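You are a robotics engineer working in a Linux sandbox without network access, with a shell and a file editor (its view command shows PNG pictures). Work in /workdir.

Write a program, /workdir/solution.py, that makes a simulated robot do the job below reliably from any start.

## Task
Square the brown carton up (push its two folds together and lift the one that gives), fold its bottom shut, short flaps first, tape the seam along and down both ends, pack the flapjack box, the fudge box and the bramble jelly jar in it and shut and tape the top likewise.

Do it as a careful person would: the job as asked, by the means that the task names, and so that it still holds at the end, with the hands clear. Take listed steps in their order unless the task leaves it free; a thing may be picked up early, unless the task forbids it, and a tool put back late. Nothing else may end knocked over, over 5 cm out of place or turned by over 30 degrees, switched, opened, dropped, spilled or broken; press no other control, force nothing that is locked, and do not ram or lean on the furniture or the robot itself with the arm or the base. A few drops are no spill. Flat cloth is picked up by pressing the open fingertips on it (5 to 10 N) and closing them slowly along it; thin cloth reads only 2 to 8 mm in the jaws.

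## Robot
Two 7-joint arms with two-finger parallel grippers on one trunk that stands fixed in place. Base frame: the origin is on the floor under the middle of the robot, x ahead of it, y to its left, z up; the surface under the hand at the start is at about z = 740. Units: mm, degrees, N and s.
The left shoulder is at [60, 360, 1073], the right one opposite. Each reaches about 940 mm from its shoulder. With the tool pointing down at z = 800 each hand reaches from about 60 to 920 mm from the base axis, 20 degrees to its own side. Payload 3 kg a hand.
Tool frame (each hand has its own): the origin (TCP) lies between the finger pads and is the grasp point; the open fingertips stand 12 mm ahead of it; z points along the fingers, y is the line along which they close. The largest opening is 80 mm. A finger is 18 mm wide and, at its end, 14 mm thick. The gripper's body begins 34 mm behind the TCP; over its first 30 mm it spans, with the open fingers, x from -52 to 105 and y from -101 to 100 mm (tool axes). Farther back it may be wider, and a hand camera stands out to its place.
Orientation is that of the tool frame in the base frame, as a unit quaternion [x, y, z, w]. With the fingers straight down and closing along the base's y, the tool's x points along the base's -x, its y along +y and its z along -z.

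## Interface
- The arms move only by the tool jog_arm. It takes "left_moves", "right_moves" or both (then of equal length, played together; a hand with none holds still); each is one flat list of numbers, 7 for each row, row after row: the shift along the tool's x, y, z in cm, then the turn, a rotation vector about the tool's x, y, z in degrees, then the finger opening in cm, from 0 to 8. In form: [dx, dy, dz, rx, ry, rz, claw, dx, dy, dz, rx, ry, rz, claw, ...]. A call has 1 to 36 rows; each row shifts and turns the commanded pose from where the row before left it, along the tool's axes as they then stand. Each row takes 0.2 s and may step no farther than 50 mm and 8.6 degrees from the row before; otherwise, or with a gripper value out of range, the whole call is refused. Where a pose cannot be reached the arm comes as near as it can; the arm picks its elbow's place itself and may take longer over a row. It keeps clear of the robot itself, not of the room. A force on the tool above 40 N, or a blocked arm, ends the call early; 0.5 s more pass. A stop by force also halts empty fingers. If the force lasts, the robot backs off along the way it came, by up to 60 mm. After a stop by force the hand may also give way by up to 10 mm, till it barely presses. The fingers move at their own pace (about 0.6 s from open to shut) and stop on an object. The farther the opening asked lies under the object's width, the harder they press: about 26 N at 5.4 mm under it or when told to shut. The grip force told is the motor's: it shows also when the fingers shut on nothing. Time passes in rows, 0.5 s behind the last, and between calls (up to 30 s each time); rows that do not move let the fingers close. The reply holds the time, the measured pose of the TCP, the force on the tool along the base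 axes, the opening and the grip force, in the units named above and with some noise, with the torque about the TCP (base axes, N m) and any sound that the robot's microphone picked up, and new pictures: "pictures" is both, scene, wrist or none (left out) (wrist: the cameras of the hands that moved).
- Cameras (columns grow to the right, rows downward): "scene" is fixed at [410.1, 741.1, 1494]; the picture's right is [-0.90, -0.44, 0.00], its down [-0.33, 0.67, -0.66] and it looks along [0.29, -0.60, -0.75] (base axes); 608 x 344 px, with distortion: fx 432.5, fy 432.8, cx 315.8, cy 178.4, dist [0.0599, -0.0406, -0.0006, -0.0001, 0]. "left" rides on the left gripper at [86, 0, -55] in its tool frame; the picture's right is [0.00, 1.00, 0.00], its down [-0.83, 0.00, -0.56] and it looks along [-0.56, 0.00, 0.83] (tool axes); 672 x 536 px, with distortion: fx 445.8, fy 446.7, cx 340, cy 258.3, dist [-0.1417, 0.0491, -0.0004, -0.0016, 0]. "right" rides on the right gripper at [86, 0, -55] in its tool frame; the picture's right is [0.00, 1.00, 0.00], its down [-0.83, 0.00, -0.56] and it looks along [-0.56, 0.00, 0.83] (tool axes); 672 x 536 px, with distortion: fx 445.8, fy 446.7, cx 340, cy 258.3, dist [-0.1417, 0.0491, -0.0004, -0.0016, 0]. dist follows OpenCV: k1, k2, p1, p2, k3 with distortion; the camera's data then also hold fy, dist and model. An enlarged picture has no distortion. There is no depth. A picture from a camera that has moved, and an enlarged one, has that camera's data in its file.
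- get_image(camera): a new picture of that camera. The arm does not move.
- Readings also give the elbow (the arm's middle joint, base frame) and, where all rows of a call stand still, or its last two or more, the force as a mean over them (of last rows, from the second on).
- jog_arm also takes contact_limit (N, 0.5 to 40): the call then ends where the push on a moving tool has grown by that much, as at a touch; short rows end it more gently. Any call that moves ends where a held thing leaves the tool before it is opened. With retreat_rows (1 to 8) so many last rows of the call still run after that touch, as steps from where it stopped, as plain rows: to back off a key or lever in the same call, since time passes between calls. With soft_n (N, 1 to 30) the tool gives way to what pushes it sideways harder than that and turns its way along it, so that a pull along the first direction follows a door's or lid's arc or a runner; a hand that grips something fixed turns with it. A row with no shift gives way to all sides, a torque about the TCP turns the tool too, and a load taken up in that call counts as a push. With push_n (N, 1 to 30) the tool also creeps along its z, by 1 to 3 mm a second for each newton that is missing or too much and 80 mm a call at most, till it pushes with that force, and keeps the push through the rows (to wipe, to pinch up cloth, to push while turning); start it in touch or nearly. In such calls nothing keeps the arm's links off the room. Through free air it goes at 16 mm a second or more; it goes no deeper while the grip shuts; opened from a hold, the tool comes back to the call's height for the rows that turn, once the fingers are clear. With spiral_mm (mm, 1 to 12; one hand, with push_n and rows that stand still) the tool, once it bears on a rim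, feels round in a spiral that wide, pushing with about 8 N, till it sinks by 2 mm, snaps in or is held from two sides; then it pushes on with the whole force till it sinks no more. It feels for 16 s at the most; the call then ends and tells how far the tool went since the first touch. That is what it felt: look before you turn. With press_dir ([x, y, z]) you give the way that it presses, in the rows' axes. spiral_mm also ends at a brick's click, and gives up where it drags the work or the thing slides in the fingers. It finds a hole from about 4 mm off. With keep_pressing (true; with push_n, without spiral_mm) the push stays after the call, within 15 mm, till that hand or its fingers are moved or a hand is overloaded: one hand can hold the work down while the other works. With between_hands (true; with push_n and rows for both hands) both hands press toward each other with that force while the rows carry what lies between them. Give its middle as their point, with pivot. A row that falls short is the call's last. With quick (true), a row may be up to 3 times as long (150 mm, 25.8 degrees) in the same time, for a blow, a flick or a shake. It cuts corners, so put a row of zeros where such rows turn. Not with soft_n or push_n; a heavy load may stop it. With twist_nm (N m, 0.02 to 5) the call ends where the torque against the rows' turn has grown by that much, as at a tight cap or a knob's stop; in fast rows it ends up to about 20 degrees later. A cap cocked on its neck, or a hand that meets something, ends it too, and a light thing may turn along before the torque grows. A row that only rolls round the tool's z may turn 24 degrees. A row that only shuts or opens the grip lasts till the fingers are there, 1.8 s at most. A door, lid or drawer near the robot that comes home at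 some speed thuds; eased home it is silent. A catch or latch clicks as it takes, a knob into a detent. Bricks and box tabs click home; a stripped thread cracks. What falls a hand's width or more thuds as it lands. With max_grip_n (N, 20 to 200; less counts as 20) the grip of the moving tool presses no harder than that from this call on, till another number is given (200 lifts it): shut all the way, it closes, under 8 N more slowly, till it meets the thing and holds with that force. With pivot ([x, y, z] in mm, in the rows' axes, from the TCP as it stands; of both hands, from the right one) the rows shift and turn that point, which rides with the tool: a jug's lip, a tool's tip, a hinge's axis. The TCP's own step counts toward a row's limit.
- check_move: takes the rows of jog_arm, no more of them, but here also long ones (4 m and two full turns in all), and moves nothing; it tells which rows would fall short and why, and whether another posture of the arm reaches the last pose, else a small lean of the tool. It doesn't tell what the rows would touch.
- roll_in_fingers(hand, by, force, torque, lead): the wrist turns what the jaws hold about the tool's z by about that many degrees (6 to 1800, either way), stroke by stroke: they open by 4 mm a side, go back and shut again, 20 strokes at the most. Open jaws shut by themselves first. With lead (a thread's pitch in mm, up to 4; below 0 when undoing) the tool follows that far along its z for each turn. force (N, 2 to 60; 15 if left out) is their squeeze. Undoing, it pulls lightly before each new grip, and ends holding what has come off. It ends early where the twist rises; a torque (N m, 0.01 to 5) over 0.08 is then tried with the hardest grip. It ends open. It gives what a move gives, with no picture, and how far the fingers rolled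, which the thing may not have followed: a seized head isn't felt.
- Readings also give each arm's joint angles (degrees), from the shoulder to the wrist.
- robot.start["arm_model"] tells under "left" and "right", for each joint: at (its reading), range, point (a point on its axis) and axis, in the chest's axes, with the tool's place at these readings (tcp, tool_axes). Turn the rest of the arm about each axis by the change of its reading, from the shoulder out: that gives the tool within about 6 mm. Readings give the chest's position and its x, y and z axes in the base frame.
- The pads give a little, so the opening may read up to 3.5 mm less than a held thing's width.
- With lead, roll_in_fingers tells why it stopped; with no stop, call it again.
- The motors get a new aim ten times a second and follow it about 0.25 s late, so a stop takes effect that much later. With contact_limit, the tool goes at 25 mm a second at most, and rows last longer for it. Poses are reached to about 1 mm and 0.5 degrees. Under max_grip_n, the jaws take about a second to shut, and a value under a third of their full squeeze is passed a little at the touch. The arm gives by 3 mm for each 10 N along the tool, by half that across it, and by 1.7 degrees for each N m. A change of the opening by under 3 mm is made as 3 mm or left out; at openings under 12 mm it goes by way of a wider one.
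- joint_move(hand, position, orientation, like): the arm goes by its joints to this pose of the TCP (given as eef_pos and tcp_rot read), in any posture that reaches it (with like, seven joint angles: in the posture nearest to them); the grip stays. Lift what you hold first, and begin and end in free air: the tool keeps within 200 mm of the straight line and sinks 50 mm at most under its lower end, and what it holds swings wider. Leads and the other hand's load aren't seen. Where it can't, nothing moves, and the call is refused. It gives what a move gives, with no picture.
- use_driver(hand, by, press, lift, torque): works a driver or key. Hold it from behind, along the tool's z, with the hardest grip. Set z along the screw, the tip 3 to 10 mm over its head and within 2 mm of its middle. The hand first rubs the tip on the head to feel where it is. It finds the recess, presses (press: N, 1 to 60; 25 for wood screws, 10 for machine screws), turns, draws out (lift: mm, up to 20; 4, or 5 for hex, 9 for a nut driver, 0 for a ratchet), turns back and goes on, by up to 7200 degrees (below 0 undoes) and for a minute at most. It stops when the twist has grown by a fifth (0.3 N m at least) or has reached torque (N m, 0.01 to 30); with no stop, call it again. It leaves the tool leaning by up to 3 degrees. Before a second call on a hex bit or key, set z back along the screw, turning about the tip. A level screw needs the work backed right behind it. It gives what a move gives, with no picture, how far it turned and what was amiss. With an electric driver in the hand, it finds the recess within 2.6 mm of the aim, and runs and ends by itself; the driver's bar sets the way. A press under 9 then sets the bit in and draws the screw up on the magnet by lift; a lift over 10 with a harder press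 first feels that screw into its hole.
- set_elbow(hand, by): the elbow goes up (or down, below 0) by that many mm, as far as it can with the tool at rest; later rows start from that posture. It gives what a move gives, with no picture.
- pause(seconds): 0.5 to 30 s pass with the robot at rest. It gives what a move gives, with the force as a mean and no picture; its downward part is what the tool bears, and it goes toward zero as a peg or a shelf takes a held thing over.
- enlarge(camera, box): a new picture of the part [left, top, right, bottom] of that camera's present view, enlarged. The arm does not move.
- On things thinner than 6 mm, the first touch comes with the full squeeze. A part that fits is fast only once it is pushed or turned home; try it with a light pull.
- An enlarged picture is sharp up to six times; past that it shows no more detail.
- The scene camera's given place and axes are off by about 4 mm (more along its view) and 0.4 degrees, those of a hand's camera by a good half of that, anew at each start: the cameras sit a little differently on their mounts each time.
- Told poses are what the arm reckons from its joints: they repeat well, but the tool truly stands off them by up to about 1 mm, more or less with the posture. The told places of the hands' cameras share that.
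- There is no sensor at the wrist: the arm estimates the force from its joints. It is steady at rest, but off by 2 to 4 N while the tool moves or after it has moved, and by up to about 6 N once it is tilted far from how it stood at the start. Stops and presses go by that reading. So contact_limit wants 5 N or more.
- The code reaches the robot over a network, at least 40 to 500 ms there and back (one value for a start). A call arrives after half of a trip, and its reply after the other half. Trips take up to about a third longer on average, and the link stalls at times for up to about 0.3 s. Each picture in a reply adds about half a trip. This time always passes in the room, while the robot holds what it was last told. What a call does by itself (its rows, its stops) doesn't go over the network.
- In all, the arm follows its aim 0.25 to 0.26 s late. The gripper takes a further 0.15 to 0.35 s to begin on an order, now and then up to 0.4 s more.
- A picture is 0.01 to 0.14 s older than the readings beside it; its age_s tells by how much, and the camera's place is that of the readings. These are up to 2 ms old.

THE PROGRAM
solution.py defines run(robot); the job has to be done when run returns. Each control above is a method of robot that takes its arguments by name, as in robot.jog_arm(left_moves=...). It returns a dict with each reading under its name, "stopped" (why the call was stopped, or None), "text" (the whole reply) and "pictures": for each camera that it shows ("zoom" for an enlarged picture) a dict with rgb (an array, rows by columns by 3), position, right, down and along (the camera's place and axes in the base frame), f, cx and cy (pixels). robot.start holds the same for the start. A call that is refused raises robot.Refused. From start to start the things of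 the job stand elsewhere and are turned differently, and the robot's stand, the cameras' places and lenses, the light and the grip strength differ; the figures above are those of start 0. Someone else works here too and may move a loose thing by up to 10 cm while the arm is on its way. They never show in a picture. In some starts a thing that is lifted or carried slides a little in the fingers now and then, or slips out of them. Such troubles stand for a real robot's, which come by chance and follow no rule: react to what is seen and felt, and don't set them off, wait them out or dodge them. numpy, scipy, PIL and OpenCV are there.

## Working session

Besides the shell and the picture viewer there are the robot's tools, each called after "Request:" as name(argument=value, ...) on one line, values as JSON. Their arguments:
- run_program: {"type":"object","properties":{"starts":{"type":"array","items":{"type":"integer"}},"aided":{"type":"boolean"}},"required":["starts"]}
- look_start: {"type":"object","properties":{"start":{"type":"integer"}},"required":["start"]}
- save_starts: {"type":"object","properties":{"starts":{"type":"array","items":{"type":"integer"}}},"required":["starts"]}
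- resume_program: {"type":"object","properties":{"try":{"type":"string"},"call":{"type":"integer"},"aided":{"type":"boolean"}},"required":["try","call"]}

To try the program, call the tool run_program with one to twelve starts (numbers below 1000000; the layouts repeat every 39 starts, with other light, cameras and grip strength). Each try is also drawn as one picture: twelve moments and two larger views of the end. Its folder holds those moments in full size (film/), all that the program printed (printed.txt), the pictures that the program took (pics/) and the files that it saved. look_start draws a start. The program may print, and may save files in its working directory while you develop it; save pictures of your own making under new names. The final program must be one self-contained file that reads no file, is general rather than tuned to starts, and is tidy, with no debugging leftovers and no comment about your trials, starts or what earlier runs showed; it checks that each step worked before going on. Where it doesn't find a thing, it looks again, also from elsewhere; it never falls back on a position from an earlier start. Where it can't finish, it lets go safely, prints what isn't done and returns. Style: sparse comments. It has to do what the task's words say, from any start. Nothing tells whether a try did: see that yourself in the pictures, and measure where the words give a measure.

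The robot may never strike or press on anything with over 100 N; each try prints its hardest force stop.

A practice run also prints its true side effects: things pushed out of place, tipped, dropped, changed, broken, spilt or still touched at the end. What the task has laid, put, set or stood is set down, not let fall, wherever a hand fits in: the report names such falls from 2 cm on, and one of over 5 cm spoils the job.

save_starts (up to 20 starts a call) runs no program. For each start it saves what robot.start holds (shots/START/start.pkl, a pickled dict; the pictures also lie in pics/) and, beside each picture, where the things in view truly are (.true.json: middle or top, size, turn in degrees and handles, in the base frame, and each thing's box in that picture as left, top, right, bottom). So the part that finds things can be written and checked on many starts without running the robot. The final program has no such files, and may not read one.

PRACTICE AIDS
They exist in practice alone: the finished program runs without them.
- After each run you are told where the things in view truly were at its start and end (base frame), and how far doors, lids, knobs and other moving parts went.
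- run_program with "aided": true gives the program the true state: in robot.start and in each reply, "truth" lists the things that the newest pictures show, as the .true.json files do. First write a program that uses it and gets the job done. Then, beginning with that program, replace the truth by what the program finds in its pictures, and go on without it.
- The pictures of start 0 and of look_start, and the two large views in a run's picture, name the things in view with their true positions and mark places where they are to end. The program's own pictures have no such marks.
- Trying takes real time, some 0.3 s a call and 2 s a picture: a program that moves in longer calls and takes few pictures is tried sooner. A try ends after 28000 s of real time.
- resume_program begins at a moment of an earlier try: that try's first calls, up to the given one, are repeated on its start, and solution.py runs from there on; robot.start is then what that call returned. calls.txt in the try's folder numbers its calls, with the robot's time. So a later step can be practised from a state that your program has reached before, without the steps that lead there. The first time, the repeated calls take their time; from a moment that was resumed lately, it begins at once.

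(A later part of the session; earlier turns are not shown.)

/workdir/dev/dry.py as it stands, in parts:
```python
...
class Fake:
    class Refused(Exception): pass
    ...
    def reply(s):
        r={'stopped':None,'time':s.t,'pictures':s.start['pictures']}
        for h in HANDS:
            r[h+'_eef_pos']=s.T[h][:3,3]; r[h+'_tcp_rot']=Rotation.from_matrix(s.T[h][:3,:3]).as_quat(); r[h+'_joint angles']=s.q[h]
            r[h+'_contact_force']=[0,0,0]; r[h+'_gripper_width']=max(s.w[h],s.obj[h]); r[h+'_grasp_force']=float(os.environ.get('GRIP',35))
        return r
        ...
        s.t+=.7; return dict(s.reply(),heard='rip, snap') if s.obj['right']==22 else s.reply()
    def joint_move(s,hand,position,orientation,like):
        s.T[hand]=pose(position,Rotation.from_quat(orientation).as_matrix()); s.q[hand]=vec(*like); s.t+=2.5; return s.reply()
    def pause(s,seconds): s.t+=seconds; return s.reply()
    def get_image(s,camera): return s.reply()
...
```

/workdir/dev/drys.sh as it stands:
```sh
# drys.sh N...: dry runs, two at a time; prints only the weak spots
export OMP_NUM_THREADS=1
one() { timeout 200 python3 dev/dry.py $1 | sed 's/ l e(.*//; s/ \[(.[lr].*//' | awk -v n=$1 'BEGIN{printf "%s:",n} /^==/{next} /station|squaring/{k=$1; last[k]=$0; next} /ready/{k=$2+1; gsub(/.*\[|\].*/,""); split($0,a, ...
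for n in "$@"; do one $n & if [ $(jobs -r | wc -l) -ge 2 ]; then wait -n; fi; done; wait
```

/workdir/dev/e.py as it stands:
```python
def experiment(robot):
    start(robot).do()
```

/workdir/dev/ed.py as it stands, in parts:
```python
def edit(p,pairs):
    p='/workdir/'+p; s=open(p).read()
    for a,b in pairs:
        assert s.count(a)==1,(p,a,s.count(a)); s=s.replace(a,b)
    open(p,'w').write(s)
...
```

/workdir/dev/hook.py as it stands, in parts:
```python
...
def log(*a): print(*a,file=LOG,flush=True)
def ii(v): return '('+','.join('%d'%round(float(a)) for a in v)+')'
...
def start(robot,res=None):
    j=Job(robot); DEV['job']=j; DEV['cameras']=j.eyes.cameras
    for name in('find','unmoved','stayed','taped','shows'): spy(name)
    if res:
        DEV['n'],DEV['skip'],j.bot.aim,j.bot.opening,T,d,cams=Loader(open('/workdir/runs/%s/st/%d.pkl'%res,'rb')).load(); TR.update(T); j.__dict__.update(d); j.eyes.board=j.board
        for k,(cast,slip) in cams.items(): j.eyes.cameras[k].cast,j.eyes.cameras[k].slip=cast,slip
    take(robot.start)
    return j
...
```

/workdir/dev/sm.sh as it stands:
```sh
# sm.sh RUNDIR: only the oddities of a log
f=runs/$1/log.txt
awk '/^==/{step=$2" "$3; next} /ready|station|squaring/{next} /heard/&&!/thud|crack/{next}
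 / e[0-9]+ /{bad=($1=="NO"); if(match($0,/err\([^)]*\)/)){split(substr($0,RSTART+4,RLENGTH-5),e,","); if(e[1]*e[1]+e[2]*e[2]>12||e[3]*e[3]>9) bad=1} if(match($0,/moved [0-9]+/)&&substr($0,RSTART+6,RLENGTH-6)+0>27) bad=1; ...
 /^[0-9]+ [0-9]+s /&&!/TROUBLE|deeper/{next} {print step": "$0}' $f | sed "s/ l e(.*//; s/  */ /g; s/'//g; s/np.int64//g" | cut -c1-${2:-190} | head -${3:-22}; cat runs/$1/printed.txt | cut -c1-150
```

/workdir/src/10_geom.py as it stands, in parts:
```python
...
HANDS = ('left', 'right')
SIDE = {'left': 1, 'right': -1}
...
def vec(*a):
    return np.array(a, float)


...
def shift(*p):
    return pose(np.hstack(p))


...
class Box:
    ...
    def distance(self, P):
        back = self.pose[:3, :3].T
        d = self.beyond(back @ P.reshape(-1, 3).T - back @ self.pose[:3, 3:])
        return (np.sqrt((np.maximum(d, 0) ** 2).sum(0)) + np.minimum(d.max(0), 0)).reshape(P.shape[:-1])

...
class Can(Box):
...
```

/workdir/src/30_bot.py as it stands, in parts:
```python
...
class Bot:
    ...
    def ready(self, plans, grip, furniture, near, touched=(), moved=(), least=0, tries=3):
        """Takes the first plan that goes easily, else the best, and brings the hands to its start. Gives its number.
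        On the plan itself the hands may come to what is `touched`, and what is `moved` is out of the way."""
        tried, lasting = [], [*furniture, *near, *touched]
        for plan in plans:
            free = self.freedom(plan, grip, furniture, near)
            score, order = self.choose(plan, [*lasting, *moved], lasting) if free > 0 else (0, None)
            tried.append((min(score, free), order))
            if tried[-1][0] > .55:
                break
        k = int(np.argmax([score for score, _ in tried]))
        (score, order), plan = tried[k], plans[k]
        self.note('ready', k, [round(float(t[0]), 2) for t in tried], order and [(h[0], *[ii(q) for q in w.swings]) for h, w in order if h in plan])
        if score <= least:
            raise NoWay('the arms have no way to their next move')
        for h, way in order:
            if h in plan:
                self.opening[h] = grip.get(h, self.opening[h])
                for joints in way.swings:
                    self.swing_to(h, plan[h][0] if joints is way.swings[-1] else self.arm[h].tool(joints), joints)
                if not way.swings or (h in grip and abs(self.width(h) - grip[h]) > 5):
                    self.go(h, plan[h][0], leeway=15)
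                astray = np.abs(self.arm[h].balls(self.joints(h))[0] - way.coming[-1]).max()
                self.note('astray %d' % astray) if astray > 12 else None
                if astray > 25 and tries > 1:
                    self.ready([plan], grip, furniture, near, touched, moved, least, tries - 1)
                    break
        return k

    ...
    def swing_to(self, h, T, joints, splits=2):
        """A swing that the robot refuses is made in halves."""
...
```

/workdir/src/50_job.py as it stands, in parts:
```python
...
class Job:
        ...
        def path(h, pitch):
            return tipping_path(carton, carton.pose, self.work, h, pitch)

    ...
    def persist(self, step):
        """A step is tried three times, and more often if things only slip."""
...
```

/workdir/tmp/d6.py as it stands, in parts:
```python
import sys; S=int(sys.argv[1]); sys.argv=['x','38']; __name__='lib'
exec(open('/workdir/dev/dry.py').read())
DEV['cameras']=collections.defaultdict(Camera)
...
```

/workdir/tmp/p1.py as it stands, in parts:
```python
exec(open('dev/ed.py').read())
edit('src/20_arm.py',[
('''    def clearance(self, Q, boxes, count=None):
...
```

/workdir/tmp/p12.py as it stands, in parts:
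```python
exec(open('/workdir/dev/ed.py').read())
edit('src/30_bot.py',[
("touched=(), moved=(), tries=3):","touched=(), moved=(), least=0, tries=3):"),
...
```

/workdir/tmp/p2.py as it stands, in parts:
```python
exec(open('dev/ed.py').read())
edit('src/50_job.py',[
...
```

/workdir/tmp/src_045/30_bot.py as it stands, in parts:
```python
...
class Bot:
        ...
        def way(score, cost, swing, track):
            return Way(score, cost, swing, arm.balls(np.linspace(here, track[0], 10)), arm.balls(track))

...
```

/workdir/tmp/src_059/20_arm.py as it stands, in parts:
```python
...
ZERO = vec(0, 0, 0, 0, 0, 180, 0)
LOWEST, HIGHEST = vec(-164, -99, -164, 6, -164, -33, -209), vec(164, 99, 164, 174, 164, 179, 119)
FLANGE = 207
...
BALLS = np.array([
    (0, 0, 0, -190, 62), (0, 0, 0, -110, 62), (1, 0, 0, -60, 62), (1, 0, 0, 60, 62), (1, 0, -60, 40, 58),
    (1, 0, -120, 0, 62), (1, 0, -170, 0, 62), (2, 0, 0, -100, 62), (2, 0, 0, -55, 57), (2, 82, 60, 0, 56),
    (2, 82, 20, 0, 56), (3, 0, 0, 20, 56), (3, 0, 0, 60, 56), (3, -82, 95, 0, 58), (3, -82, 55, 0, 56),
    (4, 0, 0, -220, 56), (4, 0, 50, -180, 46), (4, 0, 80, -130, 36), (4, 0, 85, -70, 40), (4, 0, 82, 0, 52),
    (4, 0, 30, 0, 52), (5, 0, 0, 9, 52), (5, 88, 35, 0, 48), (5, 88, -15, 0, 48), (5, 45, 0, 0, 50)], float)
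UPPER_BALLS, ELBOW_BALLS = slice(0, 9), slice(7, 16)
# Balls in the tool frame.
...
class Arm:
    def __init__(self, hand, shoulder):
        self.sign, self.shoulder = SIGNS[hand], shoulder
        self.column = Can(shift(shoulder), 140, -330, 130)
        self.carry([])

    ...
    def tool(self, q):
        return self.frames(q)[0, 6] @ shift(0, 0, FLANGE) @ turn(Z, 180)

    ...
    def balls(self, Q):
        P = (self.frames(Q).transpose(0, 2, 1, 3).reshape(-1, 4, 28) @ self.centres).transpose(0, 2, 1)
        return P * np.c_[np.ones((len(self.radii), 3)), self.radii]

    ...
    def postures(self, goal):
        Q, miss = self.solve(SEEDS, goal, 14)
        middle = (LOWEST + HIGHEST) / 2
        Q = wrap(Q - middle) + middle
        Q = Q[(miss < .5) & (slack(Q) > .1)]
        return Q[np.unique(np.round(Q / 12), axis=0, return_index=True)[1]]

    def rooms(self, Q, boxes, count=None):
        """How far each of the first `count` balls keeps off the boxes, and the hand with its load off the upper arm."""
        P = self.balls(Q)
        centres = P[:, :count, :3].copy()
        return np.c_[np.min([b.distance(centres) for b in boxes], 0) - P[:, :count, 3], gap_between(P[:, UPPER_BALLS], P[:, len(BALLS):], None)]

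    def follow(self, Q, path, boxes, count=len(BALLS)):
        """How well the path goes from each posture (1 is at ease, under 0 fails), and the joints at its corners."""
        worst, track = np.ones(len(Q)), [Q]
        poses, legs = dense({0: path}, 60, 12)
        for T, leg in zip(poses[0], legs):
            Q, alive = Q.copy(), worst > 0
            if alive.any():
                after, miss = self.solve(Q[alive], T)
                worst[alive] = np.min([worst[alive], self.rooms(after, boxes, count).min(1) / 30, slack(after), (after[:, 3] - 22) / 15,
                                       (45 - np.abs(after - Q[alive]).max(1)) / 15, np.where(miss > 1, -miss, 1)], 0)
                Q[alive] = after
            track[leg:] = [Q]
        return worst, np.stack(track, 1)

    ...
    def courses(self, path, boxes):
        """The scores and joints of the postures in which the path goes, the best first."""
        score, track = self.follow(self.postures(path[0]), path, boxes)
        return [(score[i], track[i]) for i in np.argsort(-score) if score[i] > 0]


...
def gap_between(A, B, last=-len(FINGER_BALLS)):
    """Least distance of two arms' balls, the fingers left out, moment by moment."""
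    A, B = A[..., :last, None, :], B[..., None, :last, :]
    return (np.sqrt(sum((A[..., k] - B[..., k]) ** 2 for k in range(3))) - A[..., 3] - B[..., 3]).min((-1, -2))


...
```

```bash
cd /workdir; for n in 123 126 127 130 136 138 143 144 149 152 154; do echo "=== $n $(grep -h -m1 squeeze runs/060_start$n/log.txt | awk '/slant/{print $3,$4,$5,$6}') $(grep -h slant runs/060_start$n/log.txt | awk '{printf "%s/%s ",$4,$6}')"; sh dev/sm.sh 060_start$n 130 90 | grep -v "room \|astray 1\|roller [0-3-]* [0-3-]*$\|end call\|refused\|confirm carton" | head -12; done
```

```text
=== 123  74/24.1 74/23.8 
0 survey: 12 e1 find flat carton [0.2 0.58 1164] err(0.7,3.4,0.4) 
8 tape: ! 120 SLID tape gun [(-63,-23,269), (-62,-21,268)]
8 tape: ! 120 joint_move stopped (right hand): the held thing left the tool; the commanded pose is now the measured one {heard: th
8 tape: 120 363s TROUBLE a move was stopped (right hand): the held thing left the tool
8 tape: ! 138 SLID tape gun [(0,0,3), (2,-1,-5)]
9 tip_over: astray 21
15 pack: NO 234 e47 confirm bramble jelly jar 0.0 3.0 0.00 0 83.3 45 err(36.9,46.3,0.0) 
15 pack: 237 e48 find bramble jelly jar [0.8 0.92 44, 1.1 0.40 28] err(-0.8,2.0,0.0) moved 74 (0,0,0)
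15 pack: ! 251 SLID bramble jelly jar [(0,0,11)]
=== 126  74/23.4 74/22.8 
10 tip_over: astray 23
15 pack: ! 225 SLID bramble jelly jar [(0,-1,13)]
=== 127  74/20.9 74/30.6 74/31.2 
0 survey: 12 e1 find flat carton [0.2 0.58 1137] err(-2.4,-2.8,-0.2) 
8 tape: ! 108 SLID tape gun [(-26,-5,143), (-27,-13,142)]
8 tape: ! 108 swerve right (28,45,-24,94,20,59,-9) (30,28,-29,85,13,83,-5) (29,34,-26,93,15,70,-6) other (85,-43,-60,133,-35,62,-1
8 tape: ! 108 jog_arm stopped in row 6 (right hand): the held thing left the tool; the commanded pose is now the measured one {hea
8 tape: 108 271s TROUBLE a move was stopped in row 6 (right hand): the held thing left the tool
8 tape: roller 4 1
8 tape: ! 151 SLID tape gun [(-19,-11,132), (-24,-28,130)]
8 tape: ! 151 jog_arm stopped in row 5 (right hand): the held thing left the tool; the commanded pose is now the measured one {hea
8 tape: 151 357s TROUBLE a move was stopped in row 5 (right hand): the held thing left the tool
9 tip_over: astray 20
15 pack: ! 264 SLID bramble jelly jar [(1,0,9)]
18 tape: ! 310 swerve right (-128,-38,119,87,28,87,-26) (-42,-44,50,141,33,74,-28) (-111,40,135,141,-29,72,24) other (-141,43,131,
=== 130  74/17.0 74/16.2 
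8 tape: 118 335s deeper
8 tape: 119 336s deeper
15 pack: ! 230 SLID bramble jelly jar [(1,0,10)]
18 tape: 295 741s deeper
18 tape: 296 742s deeper
=== 136  74/17.4 74/15.9 
6 fold_short_flaps: ! 61 swerve left (10,-16,20,149,39,43,89) (9,7,21,136,34,32,88) (-21,10,50,137,26,30,93) other (79,48,-60,98,7
8 tape: ! 100 swerve left (-119,40,141,144,-21,57,-19) (-122,10,154,141,-24,26,34) (-107,12,140,140,-30,27,38) other (25,35,-14,83
8 tape: 116 297s deeper
15 pack: ! 227 SLID bramble jelly jar [(0,0,10)]
18 tape: 294 637s deeper
18 tape: 295 638s deeper
=== 138  58/25.6 74/26.2 
0 survey: 12 e1 find flat carton [0.2 0.45 896] err(-3.5,-5.3,-0.4) 
2 make_room: ! 28 SLID flapjack box [(0,-1,4)]
4 tip_over: ! 90 swerve right (144,77,-142,161,44,81,-34) (145,32,-152,166,84,49,-117) (124,42,-133,166,90,63,-118) other (-13,66,
4 tip_over: astray 86
8 tape: ! 193 jog_arm {the right upper arm leant on something, up to 5 N: }
13 pack: NO 269 e47 confirm flapjack box 0.2 1.9 0.06 5 53.2 48 err(51.6,-7.0,-0.7) 
13 pack: 274 e48 find flapjack box [1.0 0.97 99] err(1.5,0.5,-0.5) moved 76 (0,0,0)
15 pack: ! 329 SLID bramble jelly jar [(0,-1,12)]
=== 143  66/34.8 58/35.3 
15 pack: ! 236 SLID bramble jelly jar [(0,0,11)]
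=== 144  74/27.0 74/27.5 
9 tip_over: astray 22
15 pack: ! 230 SLID bramble jelly jar [(0,0,11)]
16 fold_short_flaps: ! 240 swerve left (22,7,6,135,35,37,78) (21,27,6,117,34,34,78) (5,29,23,118,21,31,87) other (-118,-55,133,89,
17 fold_long_flaps: ! 254 jog_arm {right hand out of reach, approached as far as the arm can: row 22 (row 22: the arm would meet t
17 fold_long_flaps: 254 559s TROUBLE a hand did not reach its place
17 fold_long_flaps: ! 256 swerve left (11,39,16,98,-14,45,-81) (10,27,18,94,-10,60,-84) (-5,31,37,94,-21,62,-77) other (-114,-36,1
18 tape: roller 3 5
18 tape: ! 298 SLID tape gun [(0,1,1), (-1,-5,0)]
18 tape: ! 303 SLID tape gun [(-1,-2,0), (0,4,0)]
=== 149  74/32.0 74/33.1 
0 survey: 12 e1 find flat carton [0.2 0.35 664] err(-1.8,-3.0,-0.4) 
14 pack: NO 210 e42 confirm fudge box 4.5 3.0 0.14 12 54.9 70 err(-28.6,47.0,0.6) 
14 pack: 213 e43 find fudge box [0.6 1.00 85] err(-1.6,0.8,-0.4) moved 83 (0,0,0)
15 pack: ! 247 SLID bramble jelly jar [(0,0,11)]
18 tape: 300 e60 find carton [0.6 0.60 200] err(-3.5,0.5,0.2) (4,41,82,47,76)
=== 152  74/26.3 74/26.6 
0 survey: 12 e1 find flat carton [0.2 0.54 1065] err(0.1,-4.1,-0.1) 
8 tape: ! 123 swerve left (62,5,-33,143,-17,9,29) (133,-36,-113,118,10,47,-99) (128,-45,-106,118,-4,47,-89) other (39,21,-17,112,1
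15 pack: ! 243 SLID bramble jelly jar [(0,0,10)]
18 tape: ! 303 swerve left (-105,-23,145,138,58,2,-30) (-139,-28,151,114,63,65,-135) (-128,-32,138,114,68,70,-136) other (39,29,-1
=== 154  74/34.8 74/34.7 
9 tip_over: ! 130 swerve left (-120,28,146,139,-11,52,-22) (-127,-26,121,121,96,108,-22) (-62,33,70,123,62,66,-14) other (-34,-35,
9 tip_over: astray 242
15 pack: ! 226 SLID bramble jelly jar [(1,0,12)]
```

```bash
cd /workdir; cp -r src tmp/src_060; python3 - <<'E'
exec(open('dev/ed.py').read())
edit('src/20_arm.py',[("""        self.column = Can(shift(shoulder), 140, -330, 130)
""","""        self.column, self.refused = Can(shift(shoulder), 140, -330, 130), []
"""),("""        worst, track = np.ones(len(Q)), [Q]
""","""        worst, track = np.ones(len(Q)), [Q]
        for posture in self.refused:
            worst[np.abs(Q - posture).max(1) < 30] = .05
""")])
edit('src/30_bot.py',[("""                for joints in way.swings:
                    self.swing_to(h, plan[h][0] if joints is way.swings[-1] else self.arm[h].tool(joints), joints)
""","""                try:
                    for joints in way.swings:
                        self.swing_to(h, plan[h][0] if joints is way.swings[-1] else self.arm[h].tool(joints), joints)
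                except NoWay:
                    self.arm[h].refused.append(way.swings[-1])
                    raise
""")])
E
python3 - <<'E'
s=open('/workdir/dev/dry.py').read()
s=s.replace("    def joint_move(s,hand,position,orientation,like):\n","    def joint_move(s,hand,position,orientation,like):\n        if like[3]>166.5: raise s.Refused('no way '+ii(like))\n")
open('/workdir/dev/dry.py','w').write(s)
E
sh dev/build.sh; cat > tmp/d8.py <<'E'
import sys; sys.argv=['x','0']; __name__='lib'
exec(open('/workdir/dev/dry.py').read())
DEV['cameras']=collections.defaultdict(Camera)
load_view=lambda *a:None
f=Fake(0); j=start(f,('060_start117',14)); DEV['skip']=0
b=j.bot
for h,q in (('left',(-112,40,106,149,-53,64,-20)),('right',(17,-28,-10,140,-5,68,4))):
    f.q[h]=vec(*q); f.T[h]=b.aim[h]=b.arm[h].tool(f.q[h])
b.now=f.reply()
for g in j.goods[1:]: j.persist(partial(j.pack,g))
print(''.join(l[:100].split(' l e(')[0].rstrip()+'\n' for l in open('log.txt')))
E
timeout 200 python3 tmp/d8.py; for n in 130 136 138 127; do grep -h "s tape gun" runs/060_start$n/log.txt | awk '{printf "%s ",$6}'; done; cat dev/final.py
```

```text
== 0 pack call 213 real 0 cpu 0
    ready 0 [1.0] [('l',)]
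    ready 0 [0.67] [('l',)]
223 14s fudge box 48.0 35.0
    ready 0 [1.0] [('l',)]
227 20s down
230 24s placed
== 1 pack call 231 real 2 cpu 1
    ready 0 [1.0] [('l',)]
    ready 0 [1.0] [('l', '(-24,-21,36,157,18,42,-66)')]
242 38s bramble jelly jar 52.0 35.0
    ready 0 [1.0] [('l',)]
246 44s down
249 47s placed

22.1 22.2 22.5 22.1 32.9 33.1 40.0 40.1 import glob,ast
src=''.join(open(f).read() for f in sorted(glob.glob('/workdir/src/*.py')))
out=''.join(l for l in src.splitlines(True) if '.note(' not in l)
ast.parse(out); open('/workdir/solution.py','w').write(out); print(len(out.splitlines()),'lines')
```

View /workdir/runs/060_start144/film.png

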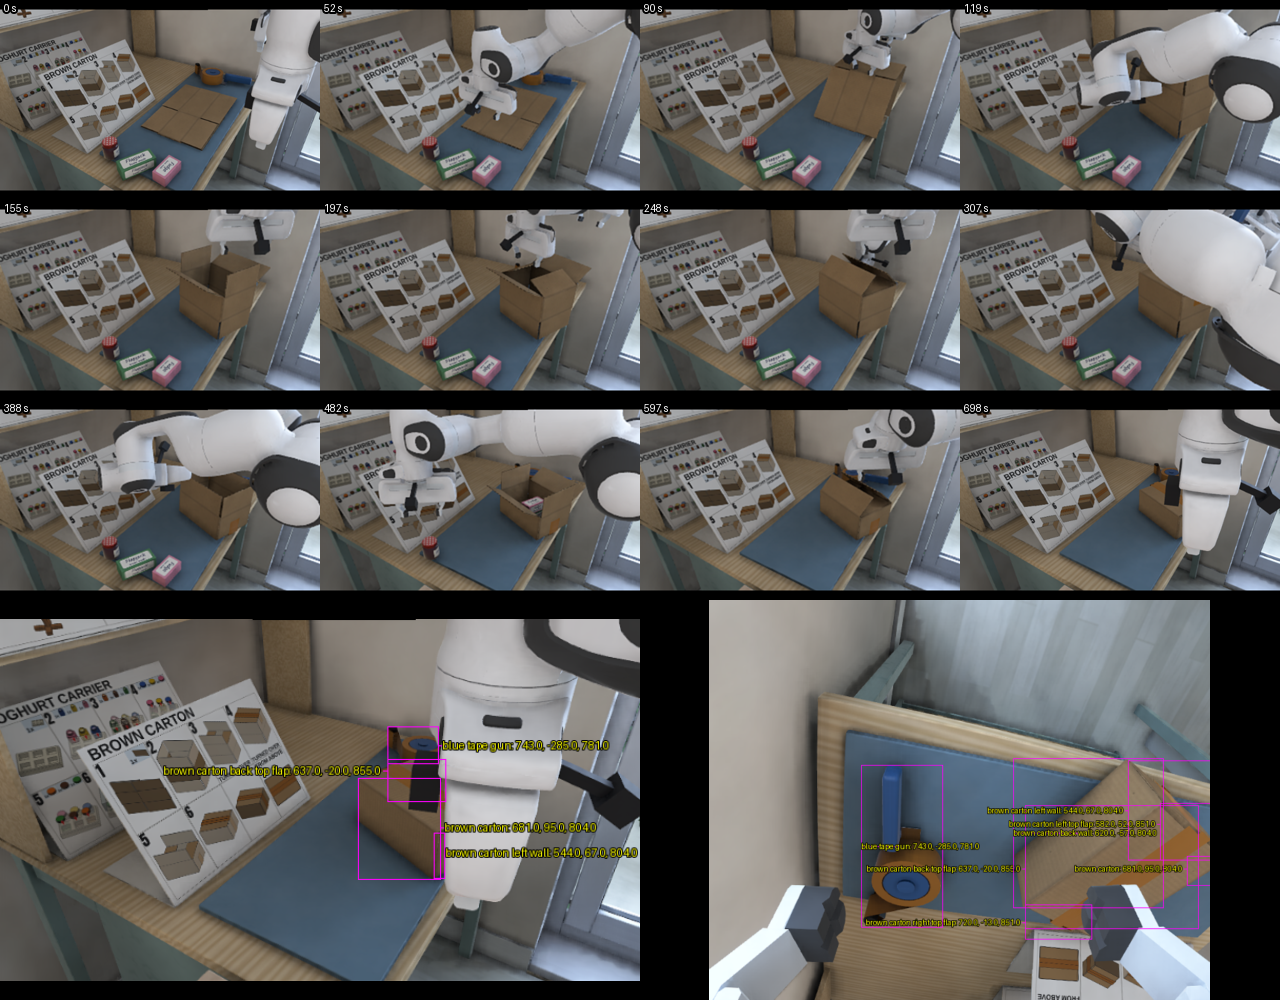

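```bash
cd /workdir; sed -i 's/vec(164, 99, 164, 174, 164, 179, 119)/vec(164, 99, 164, 172, 164, 179, 119)/' src/20_arm.py; sh dev/build.sh; export OMP_NUM_THREADS=1
sed -e 's/^b.now=f.reply()/b.now=f.reply(); b.arm["left"].refused.append(vec(-128,82,103,168,-86,68,-148))/; s/sys.argv=\[.x.,.0.\]/sys.argv=["x","0r"]/' tmp/d8.py > tmp/d9.py; (timeout 200 python3 tmp/d8.py > tmp/o1.txt 2>&1 & timeout 200 python3 tmp/d9.py > tmp/o2.txt 2>&1; wait); head -12 tmp/o1.txt; head -12 tmp/o2.txt; GRIP=26 W=300 bash dev/drys.sh 21 0
```

```text
== 0 pack call 213 real 0 cpu 0
    ready 0 [1.0] [('l',)]
    ready 0 [0.42, 0.3, 0.16] [('l',)]
223 14s fudge box 48.0 35.0
    ready 0 [1.0] [('l',)]
227 20s down
230 24s placed
== 1 pack call 231 real 1 cpu 1
    ready 0 [1.0] [('l',)]
    ready 0 [1.0] [('l', '(-24,-21,36,157,18,42,-66)')]
242 38s bramble jelly jar 52.0 35.0
    ready 0 [1.0] [('l',)]
== 0 pack call 213 real 0 cpu 0
    ready 0 [1.0] [('l',)]
    ready 0 [0.42, 0.3, 0.21] [('l', '(-69,-84,73,168,92,81,108)')]
    refused no way (-69,-84,73,168,92,81,108)
    refused no way (-69,-84,73,168,92,81,108)
    refused no way (-69,-84,73,168,92,81,108)
    ready 0 [1.0] [('l',)]
    ready 4 [-12.37, -10.72, 0.5, 0.53, 0.96] [('r', '(22,-27,-1,143,0,64,0)')]
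    ready 0 [0.41, 0.3, 0.17] [('l', '(49,-70,-74,169,-81,56,-150)')]
    refused no way (49,-70,-74,169,-81,56,-150)
    refused no way (49,-70,-74,169,-81,56,-150)
    refused no way (49,-70,-74,169,-81,56,-150)
0: Stopped: the left arm found no way to its next move. Not done: pack the fudge box, pack the bramble jelly jar, fold the top shut, tape the top. pressed slid righted[ 0.16 ] flapjack[ gap246/3 ] refused no way (52,-81,-77,169,-86,67,-149) refused no way (52,-81,-77,169,-86,67,-149) refused no way 
21: flapjack[ 0.0 ] fudge[ 0.0 ] pressed lift[ 0.27 ] slid flapjack[ 0.0 ] fudge[ 0.0 ] bramble[ 0.0 0.0 ] (400,66s) | station (-104,100,0) 42 2 0.37 squaring -20 -48 (-120,115,0) ('left', 'right') 0 0.50 0.45
```

```bash
cd /workdir; cat > tmp/d10.py <<'E'
import glob,re,collections
R=collections.Counter()
for f in sorted(glob.glob('/workdir/runs/0[56][0-9]_*/log.txt')):
    L=open(f).read().splitlines()
    for i,l in enumerate(L):
        if l.strip().startswith('ready'):
            for m in re.finditer(r"'\((-?\d+(?:,-?\d+){6})\)'",l):
                q=list(map(int,m.group(1).split(',')))
                if q[3]>=163:
                    k=0
                    while i+1+k<len(L) and 'refused' in L[i+1+k]: k+=1
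                    R[(q[3],min(k,3),f.split('/')[3][:3]+f.split('/')[3][9:],m.group(1))]+=1
for k in sorted(R): print(*k)
E
python3 tmp/d10.py | cut -c1-70 | head -40
```

```text
163 0 05070 147,78,-145,163,42,81,-34
163 0 05253 146,77,-146,163,41,80,-35
163 0 05262 -5,-63,13,163,15,66,-12
163 0 05262 147,78,-145,163,42,80,-34
163 0 05277 -4,-64,14,163,15,67,-11
163 0 05277 148,75,-146,163,40,78,-33
163 0 05553 129,35,-137,163,88,57,-118
163 0 05560 -10,-63,16,163,19,67,-16
163 0 05562 -5,-63,13,163,15,66,-13
163 0 05562 147,78,-145,163,42,80,-34
163 0 05570 -5,-63,13,163,15,66,-12
163 0 05570 147,78,-145,163,42,81,-34
163 0 05577 -4,-64,14,163,15,67,-11
163 0 05577 -5,-64,13,163,15,67,-11
163 0 05577 -5,-64,14,163,15,66,-11
163 0 05577 88,61,-96,163,76,64,-119
163 0 057100 -7,-63,15,163,17,66,-13
163 0 057100 85,69,-89,163,65,61,-113
163 0 057101 -5,-63,13,163,15,66,-12
163 0 057101 147,78,-145,163,42,81,-34
163 0 05792 146,77,-146,163,41,80,-34
163 0 05799 -6,-62,13,163,15,65,-12
163 0 05799 -6,-63,13,163,15,66,-12
163 0 05799 6,-61,4,163,4,64,-3
163 0 059116 -10,-65,18,163,21,68,-16
163 0 059116 -10,-66,18,163,20,68,-16
163 0 059116 -10,-66,18,163,21,68,-16
163 0 059116 -5,-64,14,163,15,66,-11
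163 0 059116 148,75,-146,163,40,78,-33
163 0 059116 88,61,-96,163,76,64,-119
163 0 060138 -7,-63,14,163,16,66,-14
163 0 060138 -7,-64,14,163,16,67,-14
163 0 060138 6,-61,4,163,4,64,-3
164 0 05077 86,61,-96,164,75,63,-121
164 0 05253 3,-63,8,164,8,65,-5
164 0 05277 -5,-64,13,164,15,67,-11
164 0 05551 -46,-57,70,164,141,93,14
164 0 057100 -8,-63,17,164,20,65,-15
164 0 05792 3,-64,8,164,8,65,-5
164 0 059116 6,-63,5,164,6,65,-3
```

```bash
cd /workdir; python3 tmp/d10.py | cut -c1-70 | tail -n +41; cat > tmp/d11.py <<'E'
exec(open('/workdir/dev/off.py').read())
for h,q in (('left',(-128,82,103,168,-86,68,-148)),('left',(-146,44,122,171,-60,30,-161)),('left',(-69,-84,73,168,92,81,108)),('right',(124,42,-133,166,90,63,-118)),('right',(145,32,-152,166,84,49,-117)),('right',(147,78,-145,163,42,81,-34)),('right',(-10,-65,18,163,21,68,-16)),('right',(-46,-57,70,164,141,93,14)),('right',(86,61,-96,164,75,63,-121)),('right',(-83,21,136,164,140,64,-51)),('right',(-95,18,148,165,141,67,-48))):
    a=Arm(h,vec(60,360*SIDE[h],1073)); P=a.balls(vec(*q))
    G=np.linalg.norm(P[0][:9,None,:3]-P[0][None,19:,:3],axis=-1)-P[0][:9,None,3]-P[0][None,19:,3]
    print(h,q,'wrist gap',G[:,:6].min().round(),'hand gap',G[:,6:].min().round(),np.unravel_index(G[:,6:].argmin(),G[:,6:].shape),'tool',ii(a.tool(vec(*q))[:3,3]))
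E
python3 tmp/d11.py
```

```text
165 0 05246 36,-26,-22,165,119,58,-52
165 0 05253 83,64,-96,165,77,66,-125
165 0 05553 84,63,-96,165,77,65,-124
165 0 05570 -5,-63,13,165,15,64,-12
165 0 057100 130,35,-142,165,85,58,-119
165 0 057101 -5,-63,13,165,15,64,-12
165 0 05792 84,64,-96,165,77,66,-125
165 0 05799 -5,-62,13,165,15,64,-12
165 0 05799 5,-61,5,165,5,62,-4
165 0 059103 128,40,-111,165,138,94,-33
165 0 059106 139,54,-112,165,140,89,12
165 0 059116 -4,-64,14,165,15,65,-11
165 0 060138 -7,-63,15,165,17,64,-14
165 0 060138 5,-62,5,165,5,62,-4
166 0 05060 -30,-79,21,166,28,81,-36
166 0 05060 112,55,-121,166,98,77,-115
166 0 05060 145,61,-139,166,79,80,-75
166 0 05070 -29,-76,26,166,33,77,-33
166 0 05070 126,41,-136,166,89,62,-118
166 0 05077 -27,-80,20,166,27,81,-32
166 0 05246 126,42,-111,166,137,97,-33
166 0 05253 137,34,-149,166,83,54,-118
166 0 05562 126,40,-136,166,89,62,-118
166 0 05577 -42,-24,0,166,45,101,10
166 0 05577 6,-63,6,166,6,63,-3
166 0 05790 139,54,-113,166,139,89,12
166 0 05792 124,40,-137,166,87,64,-120
166 0 05799 121,44,-130,166,91,66,-118
166 0 059116 114,50,-126,166,94,74,-118
166 0 060138 121,45,-130,166,92,66,-117
167 0 05060 -41,-21,-8,167,23,95,-21
167 0 05060 145,63,-145,167,69,81,-74
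167 0 05262 126,41,-136,167,89,62,-118
167 0 05553 -32,-72,47,167,52,69,-34
167 0 05560 142,65,-144,167,70,84,-75
167 0 05567 88,-7,-29,167,75,42,19
167 0 05570 132,38,-143,167,85,58,-119
167 0 057101 126,42,-137,167,87,63,-119
167 0 05799 142,65,-144,167,70,84,-75
167 0 060138 144,63,-145,167,69,81,-74
168 0 05060 -29,-79,22,168,29,79,-35
168 0 05077 -6,-75,6,168,9,74,-15
168 0 05253 142,63,-147,168,67,82,-77
168 0 05262 144,64,-147,168,68,83,-76
168 0 05562 141,66,-145,168,69,85,-77
168 0 05570 141,67,-145,168,69,86,-76
168 0 05792 142,63,-147,168,67,83,-77
168 0 05799 -18,-59,34,168,37,56,-24
168 2 05060 -24,-26,-20,168,8,119,-26
168 3 060117 -127,82,103,168,-86,68,-148
168 3 060117 -128,78,104,168,-84,64,-149
168 3 060117 -128,82,103,168,-86,68,-148
168 3 060117 -129,78,104,168,-84,64,-149
169 0 05070 144,65,-147,169,68,83,-76
169 0 05077 148,64,-147,169,69,81,-73
169 0 057101 144,64,-147,169,67,82,-76
169 0 05799 -29,-68,41,169,47,65,-33
169 0 059103 -49,-61,68,169,137,102,14
170 0 057100 -31,-75,43,170,50,71,-36
170 0 05799 -33,-74,43,170,50,71,-37
170 0 060138 146,76,-136,170,51,73,-38
left (-128, 82, 103, 168, -86, 68, -148) wrist gap 68.0 hand gap 139.0 (np.int64(2), np.int64(1)) tool (406,395,951)
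left (-146, 44, 122, 171, -60, 30, -161) wrist gap 63.0 hand gap 152.0 (np.int64(2), np.int64(1)) tool (406,393,953)
left (-69, -84, 73, 168, 92, 81, 108) wrist gap 8.0 hand gap 138.0 (np.int64(2), np.int64(1)) tool (409,383,955)
right (124, 42, -133, 166, 90, 63, -118) wrist gap 97.0 hand gap 132.0 (np.int64(2), np.int64(3)) tool (438,-356,986)
right (145, 32, -152, 166, 84, 49, -117) wrist gap 114.0 hand gap 150.0 (np.int64(2), np.int64(3)) tool (440,-352,987)
right (147, 78, -145, 163, 42, 81, -34) wrist gap 128.0 hand gap 76.0 (np.int64(2), np.int64(4)) tool (333,-294,1102)
right (-10, -65, 18, 163, 21, 68, -16) wrist gap 148.0 hand gap 110.0 (np.int64(3), np.int64(4)) tool (341,-299,1117)
right (-46, -57, 70, 164, 141, 93, 14) wrist gap 95.0 hand gap 181.0 (np.int64(3), np.int64(1)) tool (440,-83,1064)
right (86, 61, -96, 164, 75, 63, -121) wrist gap 88.0 hand gap 119.0 (np.int64(2), np.int64(3)) tool (343,-507,877)
right (-83, 21, 136, 164, 140, 64, -51) wrist gap 110.0 hand gap 176.0 (np.int64(3), np.int64(1)) tool (235,68,1054)
right (-95, 18, 148, 165, 141, 67, -48) wrist gap 117.0 hand gap 185.0 (np.int64(3), np.int64(1)) tool (237,64,1049)
```

```bash
cd /workdir; sed -i 's/vec(164, 99, 164, 172, 164, 179, 119)/vec(164, 99, 164, 174, 164, 179, 119)/' src/20_arm.py; cat > tmp/d11.py <<'E'
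exec(open('/workdir/dev/off.py').read())
import re
A={h[0]:Arm(h,vec(60,360*SIDE[h],1073)) for h in HANDS}; out=[]
for f in sorted(glob.glob('/workdir/runs/0[56][0-9]_*/log.txt')):
    L=open(f).read().splitlines()
    for i,l in enumerate(L):
        if l.strip().startswith('ready'):
            for hm in re.finditer(r"\('([lr])'((?:, '\([-\d,]+\)')+)\)",l):
              for m in re.finditer(r"\((-?\d+(?:,-?\d+){6})\)",hm.group(2)):
                q=vec(*map(int,m.group(1).split(','))); P=A[hm.group(1)].balls(q)
                k=0
                while i+1+k<len(L) and 'refused' in L[i+1+k]: k+=1
                G=np.linalg.norm(P[0][:9,None,:3]-P[0][None,19:25,:3],axis=-1)-P[0][:9,None,3]-P[0][None,19:25,3]
                out.append((int(G.min()),min(k,3),f.split('/')[3][:3]+'/'+f.split('/')[3][9:],hm.group(1),m.group(1),ii(np.unravel_index(G.argmin(),G.shape)),ii(A[hm.group(1)].tool(q)[:3,3])))
for o in sorted(set(out))[:26]: print(*o)
print(len(out)); print([o for o in sorted(set(out)) if o[1]==3])
E
python3 tmp/d11.py | cut -c1-900
```

```text
67 0 059/103 r -49,-61,68,169,137,102,14 (3,2) (421,-119,1056)
67 3 060/117 l -127,82,103,168,-86,68,-148 (2,2) (406,389,951)
67 3 060/117 l -128,82,103,168,-86,68,-148 (2,2) (406,395,951)
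68 3 060/117 l -128,78,104,168,-84,64,-149 (2,2) (407,389,952)
68 3 060/117 l -129,78,104,168,-84,64,-149 (2,2) (406,395,952)
80 0 060/138 r 146,76,-136,170,51,73,-38 (2,2) (343,-310,1036)
81 0 057/100 r -31,-75,43,170,50,71,-36 (3,2) (344,-302,1040)
81 0 057/99 r -33,-74,43,170,50,71,-37 (3,2) (345,-311,1036)
82 0 052/53 r 83,64,-96,165,77,66,-125 (2,2) (327,-522,877)
82 0 055/53 r 84,63,-96,165,77,65,-124 (2,2) (331,-518,876)
82 0 057/92 r 84,64,-96,165,77,66,-125 (2,2) (330,-517,877)
83 0 052/46 r 126,42,-111,166,137,97,-33 (2,2) (452,-137,1039)
84 0 057/90 r 139,54,-113,166,139,89,12 (2,2) (426,-86,1056)
87 0 050/60 r 112,55,-121,166,98,77,-115 (2,2) (444,-349,987)
88 0 050/77 r 86,61,-96,164,75,63,-121 (2,2) (343,-507,877)
89 0 057/99 r -29,-68,41,169,47,65,-33 (3,2) (357,-304,1038)
89 0 059/103 r 128,40,-111,165,138,94,-33 (2,2) (455,-125,1039)
89 0 059/106 r 139,54,-112,165,140,89,12 (2,2) (426,-76,1059)
90 0 059/116 r 114,50,-126,166,94,74,-118 (2,2) (439,-360,991)
92 0 050/67 l -17,-41,58,156,68,54,88 (2,0) (356,78,989)
93 0 052/62 r 126,41,-136,167,89,62,-118 (2,2) (432,-361,985)
93 0 055/53 r -32,-72,47,167,52,69,-34 (3,2) (361,-284,1040)
93 0 055/77 r 88,61,-96,163,76,64,-119 (2,2) (358,-491,878)
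93 0 057/100 r 85,69,-89,163,65,61,-113 (2,2) (313,-536,875)
93 0 059/116 r 88,61,-96,163,76,64,-119 (2,2) (358,-491,878)
94 0 050/70 r 144,65,-147,169,68,83,-76 (2,2) (353,-260,1054)
1524
[(67, 3, '060/117', 'l', '-127,82,103,168,-86,68,-148', '(2,2)', '(406,389,951)'), (67, 3, '060/117', 'l', '-128,82,103,168,-86,68,-148', '(2,2)', '(406,395,951)'), (68, 3, '060/117', 'l', '-128,78,104,168,-84,64,-149', '(2,2)', '(407,389,952)'), (68, 3, '060/117', 'l', '-129,78,104,168,-84,64,-149', '(2,2)', '(406,395,952)'), (235, 3, '057/107', 'l', '-104,40,110,138,-51,70,-145', '(2,2)', '(511,388,1015)'), (361, 3, '059/93', 'l', '19,15,19,108,-26,67,-59', '(7,2)', '(566,53,1014)')]
```

```bash
cd /workdir; python3 - <<'E'
exec(open('dev/ed.py').read())
edit('src/20_arm.py',[("UPPER_BALLS, ELBOW_BALLS = slice(0, 9), slice(7, 16)","UPPER_BALLS, ELBOW_BALLS, WRIST_BALLS = slice(0, 9), slice(7, 16), slice(19, 25)"),
("""        \"\"\"How far each of the first `count` balls keeps off the boxes, and the hand with its load off the upper arm.\"\"\"
        P = self.balls(Q)
        centres = P[:, :count, :3].copy()
        return np.c_[np.min([b.distance(centres) for b in boxes], 0) - P[:, :count, 3], gap_between(P[:, UPPER_BALLS], P[:, len(BALLS):], None)]
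""","""        \"\"\"How far each of the first `count` balls keeps off the boxes, and the wrist and the loaded hand off the upper arm.\"\"\"
        P = self.balls(Q)
        centres = P[:, :count, :3].copy()
        wrist, hand = (gap_between(P[:, UPPER_BALLS], balls, None) for balls in (P[:, WRIST_BALLS], P[:, len(BALLS):]))
        return np.c_[np.min([b.distance(centres) for b in boxes], 0) - P[:, :count, 3], 2 * (wrist - 66), hand]
""")])
E
sed -i '/if like\[3\]>166.5/d' dev/dry.py; sh dev/build.sh; export OMP_NUM_THREADS=1; timeout 200 python3 tmp/d8.py | head -24;  GRIP=26 W=300 bash dev/drys.sh 21 0
```

```text
== 0 pack call 213 real 0 cpu 0
    ready 0 [1.0] [('l',)]
    ready 0 [0.3] [('l',)]
223 14s fudge box 48.0 35.0
    ready 0 [1.0] [('l',)]
  ?? call 224 arm gap 131 bad 1 (22,28) left 8 (-65,-13,98,126,-8,52,-85) 1
227 20s down
230 24s placed
== 1 pack call 231 real 1 cpu 1
    ready 0 [1.0] [('l',)]
    ready 0 [1.0] [('l', '(-24,-21,36,157,18,42,-66)')]
242 38s bramble jelly jar 52.0 35.0
    ready 0 [1.0] [('l',)]
246 44s down
249 47s placed

21: flapjack[ 0.0 ] fudge[ 0.0 ] pressed slid flapjack[ 0.0 ] fudge[ 0.0 ] bramble[ 0.0 0.0 ] (405,45s) | station (-104,100,0) 42 2 0.37 squaring -75 -15 (-120,115,0) () 15 1.00 0.68
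0: pressed slid righted[ 0.16 ] flapjack[ gap246/3 ] (349,46s) | station (-35,10,0) -18 1 0.40 squaring 1 -33 (-35,10,0) () 0 0.95 0.95
```

```bash
cd /workdir; grep -B2 -A1 "??" tmp/dry_start0/log.txt | cut -c1-120; GRIP=26 W=230 bash dev/drys.sh 7 12 25 14 22 31
```

```text
== 13 pack call 201 real 36 cpu 35
    ready 0 [1.0] [('l',)]
  ?? call 202 arm gap 246 bad 3 (31,39) left 4 (105,-9,-102,131,-12,48,-43) 3
    ready 0 [1.0] [('l',)]
7: righted[ 0.02 ] (351,30s) | station (-60,10,0) -18 4 0.58 squaring -32 -42 (-60,10,0) () 0 0.67 0.67
12: pressed squeezed[ 0.07 0.07 ] (344,42s) | station (-60,10,0) -12 14 0.41 squaring 24 -18 (-60,10,0) () 0 1.00 1.00
25: pressed righted[ 0.08 ] (339,42s) | station (-60,10,0) -18 4 0.44 squaring -20 -33 (-60,10,0) () 0 0.93 0.93
14: pressed lift[ 0.12 0.11 ] squared[ gap94/36 ] slid slid flapjack[ 0.0 ] down[ 0.0 0.29 ] bramble[ 0.0 0.0 ] (393,63s) | station (-82,160,0) 42 15 0.61 squaring -20 -48 (-120,115,0) ('right',) 0 0.65 0.37
22: flapjack[ 0.0 ] fudge[ 0.0 0.0 0.0 ] pressed lift[ 0.07 0.05 ] slid flapjack[ 0.0 0.0 ] down[ 0.0 ] bramble[ 0.0 0.0 ] (405,48s) | station (-104,130,0) 42 3 0.38 squaring -20 -48 (-120,115,0) ('right',) 0 0.63 0.22
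31: fudge[ 0.0 ] bramble[ 0.0 0.0 0.0 ] pressed[ 0.0 0.0 ] pressed lift[ 0.03 ] slid flapjack[ 0.0 0.28 ] fudge[ 0.0 ] bramble[ 0.0 0.0 ] (404,51s) | station (-104,115,0) 42 0 0.40 squaring -20 -48 (-120,115,0) ('right',) 0 0.58 0
```

```bash
cd /workdir; cat dev/build.sh; for n in 92 100 138; do d=$(ls -d runs/0*_start$n | tail -1); echo $d; awk '/^== 3 /{p=1} /^== 4 /{p=0} p&&/squaring|ready/' $d/log.txt | cut -c1-110 | tail -4; done; grep "squaring\|ready" tmp/dry_start22/log.txt | awk '/squaring/{p=1} p' | head -14 | cut -c1-120
```

```text
cd /workdir; cat src/*.py dev/hook.py dev/e.py > solution.py; python3 -m py_compile solution.py
runs/057_start92
    squaring -73 -15 (-104,130,0) () 15 1.00 0.56
    ready 0 [0.43] [('l',), ('r', '(4,-11,-23,120,1,89,-71)', '(84,64,-96,165,77,66,-125)')]
    ready 0 [1.0] [('l',)]
    ready 0 [0.9] [('r', '(142,63,-147,168,67,83,-77)', '(146,77,-146,163,41,80,-34)')]
runs/057_start100
    ready 1 [-0.11, 0.77] [('r', '(-29,-29,-22,142,-12,65,-50)')]
    ready 0 [0.21] [('l', '(51,54,-6,68,5,43,-90)'), ('r', '(-5,-1,-32,113,-10,79,-81)', '(85,69,-89,163,65,61
    ready 0 [1.0] [('l',)]
    ready 0 [0.68] [('r', '(146,75,-145,162,42,78,-35)')]
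runs/060_start138
    ready 2 [-1.37, -0.22, 1.0] [('r',)]
    ready 0 [0.64] [('l',), ('r', '(13,1,-33,134,-20,71,-72)', '(84,64,-94,161,77,67,-120)')]
    ready 0 [1.0] [('l',)]
    ready 0 [0.67] [('r', '(144,63,-145,167,69,81,-74)', '(147,76,-143,161,43,79,-33)')]
    squaring 1 -15 (-104,130,0) () 15 1.00 0.00
    squaring 1 -15 (-120,115,0) () 15 1.00 0.00
    squaring 1 -18 (-104,130,0) () 15 1.07 0.00
    squaring 1 -18 (-120,115,0) () 15 1.07 0.00
    squaring 1 -33 (-104,130,0) () 15 1.03 0.00
    squaring 1 -33 (-120,115,0) () 15 1.03 0.00
    squaring 1 0 (-104,130,0) () 15 1.07 0.00
    squaring 1 0 (-120,115,0) () 15 1.07 0.00
    squaring 1 -48 (-104,130,0) ('left', 'right') 15 0.40 0.00
    squaring 1 -48 (-120,115,0) ('left', 'right') 15 0.40 0.00
    squaring -75 -15 (-104,130,0) () 15 3.35 0.00
    squaring -75 -15 (-120,115,0) () 15 3.35 0.00
    squaring -75 -18 (-104,130,0) () 15 3.01 0.00
    squaring -75 -18 (-120,115,0) () 15 3.01 0.00
```

```bash
cd /workdir; python3 - <<'E'
exec(open('dev/ed.py').read())
edit('src/20_arm.py',[
("""        \"\"\"How far each of the first `count` balls keeps off the boxes, and the wrist and the loaded hand off the upper arm.\"\"\"
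        P = self.balls(Q)
        centres = P[:, :count, :3].copy()
        wrist, hand = (gap_between(P[:, UPPER_BALLS], balls, None) for balls in (P[:, WRIST_BALLS], P[:, len(BALLS):]))
        return np.c_[np.min([b.distance(centres) for b in boxes], 0) - P[:, :count, 3], 2 * (wrist - 66), hand]
""","""        \"\"\"How far each of the first `count` balls keeps off the boxes, and the hand with its load off the upper arm.\"\"\"
        P = self.balls(Q)
        centres = P[:, :count, :3].copy()
        return np.c_[np.min([b.distance(centres) for b in boxes], 0) - P[:, :count, 3], gap_between(P[:, UPPER_BALLS], P[:, len(BALLS):], None)]
"""),
("""        \"\"\"The scores and joints of the postures in which the path goes, the best first.\"\"\"
        score, track = self.follow(self.postures(path[0]), path, boxes)
""","""        \"\"\"The scores and joints of the postures in which the path goes, the best first. No swing ends with the wrist at the shoulder.\"\"\"
        score, track = self.follow(self.postures(path[0]), path, boxes)
        P = self.balls(track[:, 0])
        score = np.minimum(score, (gap_between(P[:, UPPER_BALLS], P[:, WRIST_BALLS], None) - 67) / 13)
""")])
E
sh dev/build.sh; export OMP_NUM_THREADS=1; timeout 200 python3 tmp/d8.py | head -8;  GRIP=26 W=230 bash dev/drys.sh 14 22 31 38
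```

```text
== 0 pack call 213 real 0 cpu 0
    ready 0 [1.0] [('l',)]
    ready 0 [0.3] [('l',)]
223 14s fudge box 48.0 35.0
    ready 0 [1.0] [('l',)]
  ?? call 224 arm gap 131 bad 1 (22,28) left 8 (-65,-13,98,126,-8,52,-85) 1
227 20s down
230 24s placed
22: flapjack[ 0.0 ] fudge[ 0.0 0.0 0.0 ] pressed lift[ 0.11 ] slid flapjack[ 0.0 0.0 ] down[ 0.0 ] bramble[ 0.0 0.0 ] (405,58s) | station (-104,130,0) 42 3 0.38 squaring -20 -48 (-120,115,0) ('right',) 0 0.63 0.39
14: pressed lift[ 0.12 0.11 ] squared[ gap94/36 ] slid slid flapjack[ 0.0 ] down[ 0.0 0.29 ] bramble[ 0.0 0.0 ] (393,62s) | station (-82,160,0) 42 15 0.61 squaring -20 -48 (-120,115,0) ('right',) 0 0.65 0.37
38: pressed lift[ 0.0 0.16 ] slid flapjack[ 0.0 0.0 ] fudge[ 0.0 ] bramble[ 0.0 0.0 ] (392,51s) | station (-104,100,0) 42 1 0.28 squaring -75 -33 (-104,100,0) () 15 1.00 0.69
31: fudge[ 0.0 ] bramble[ 0.0 0.0 0.0 ] pressed[ 0.0 0.0 ] pressed slid flapjack[ 0.0 0.28 ] fudge[ 0.0 ] bramble[ 0.0 0.0 ] (403,62s) | station (-104,115,0) 42 0 0.40 squaring -20 -48 (-120,115,0) ('right',) 0 0.58 0.53
```

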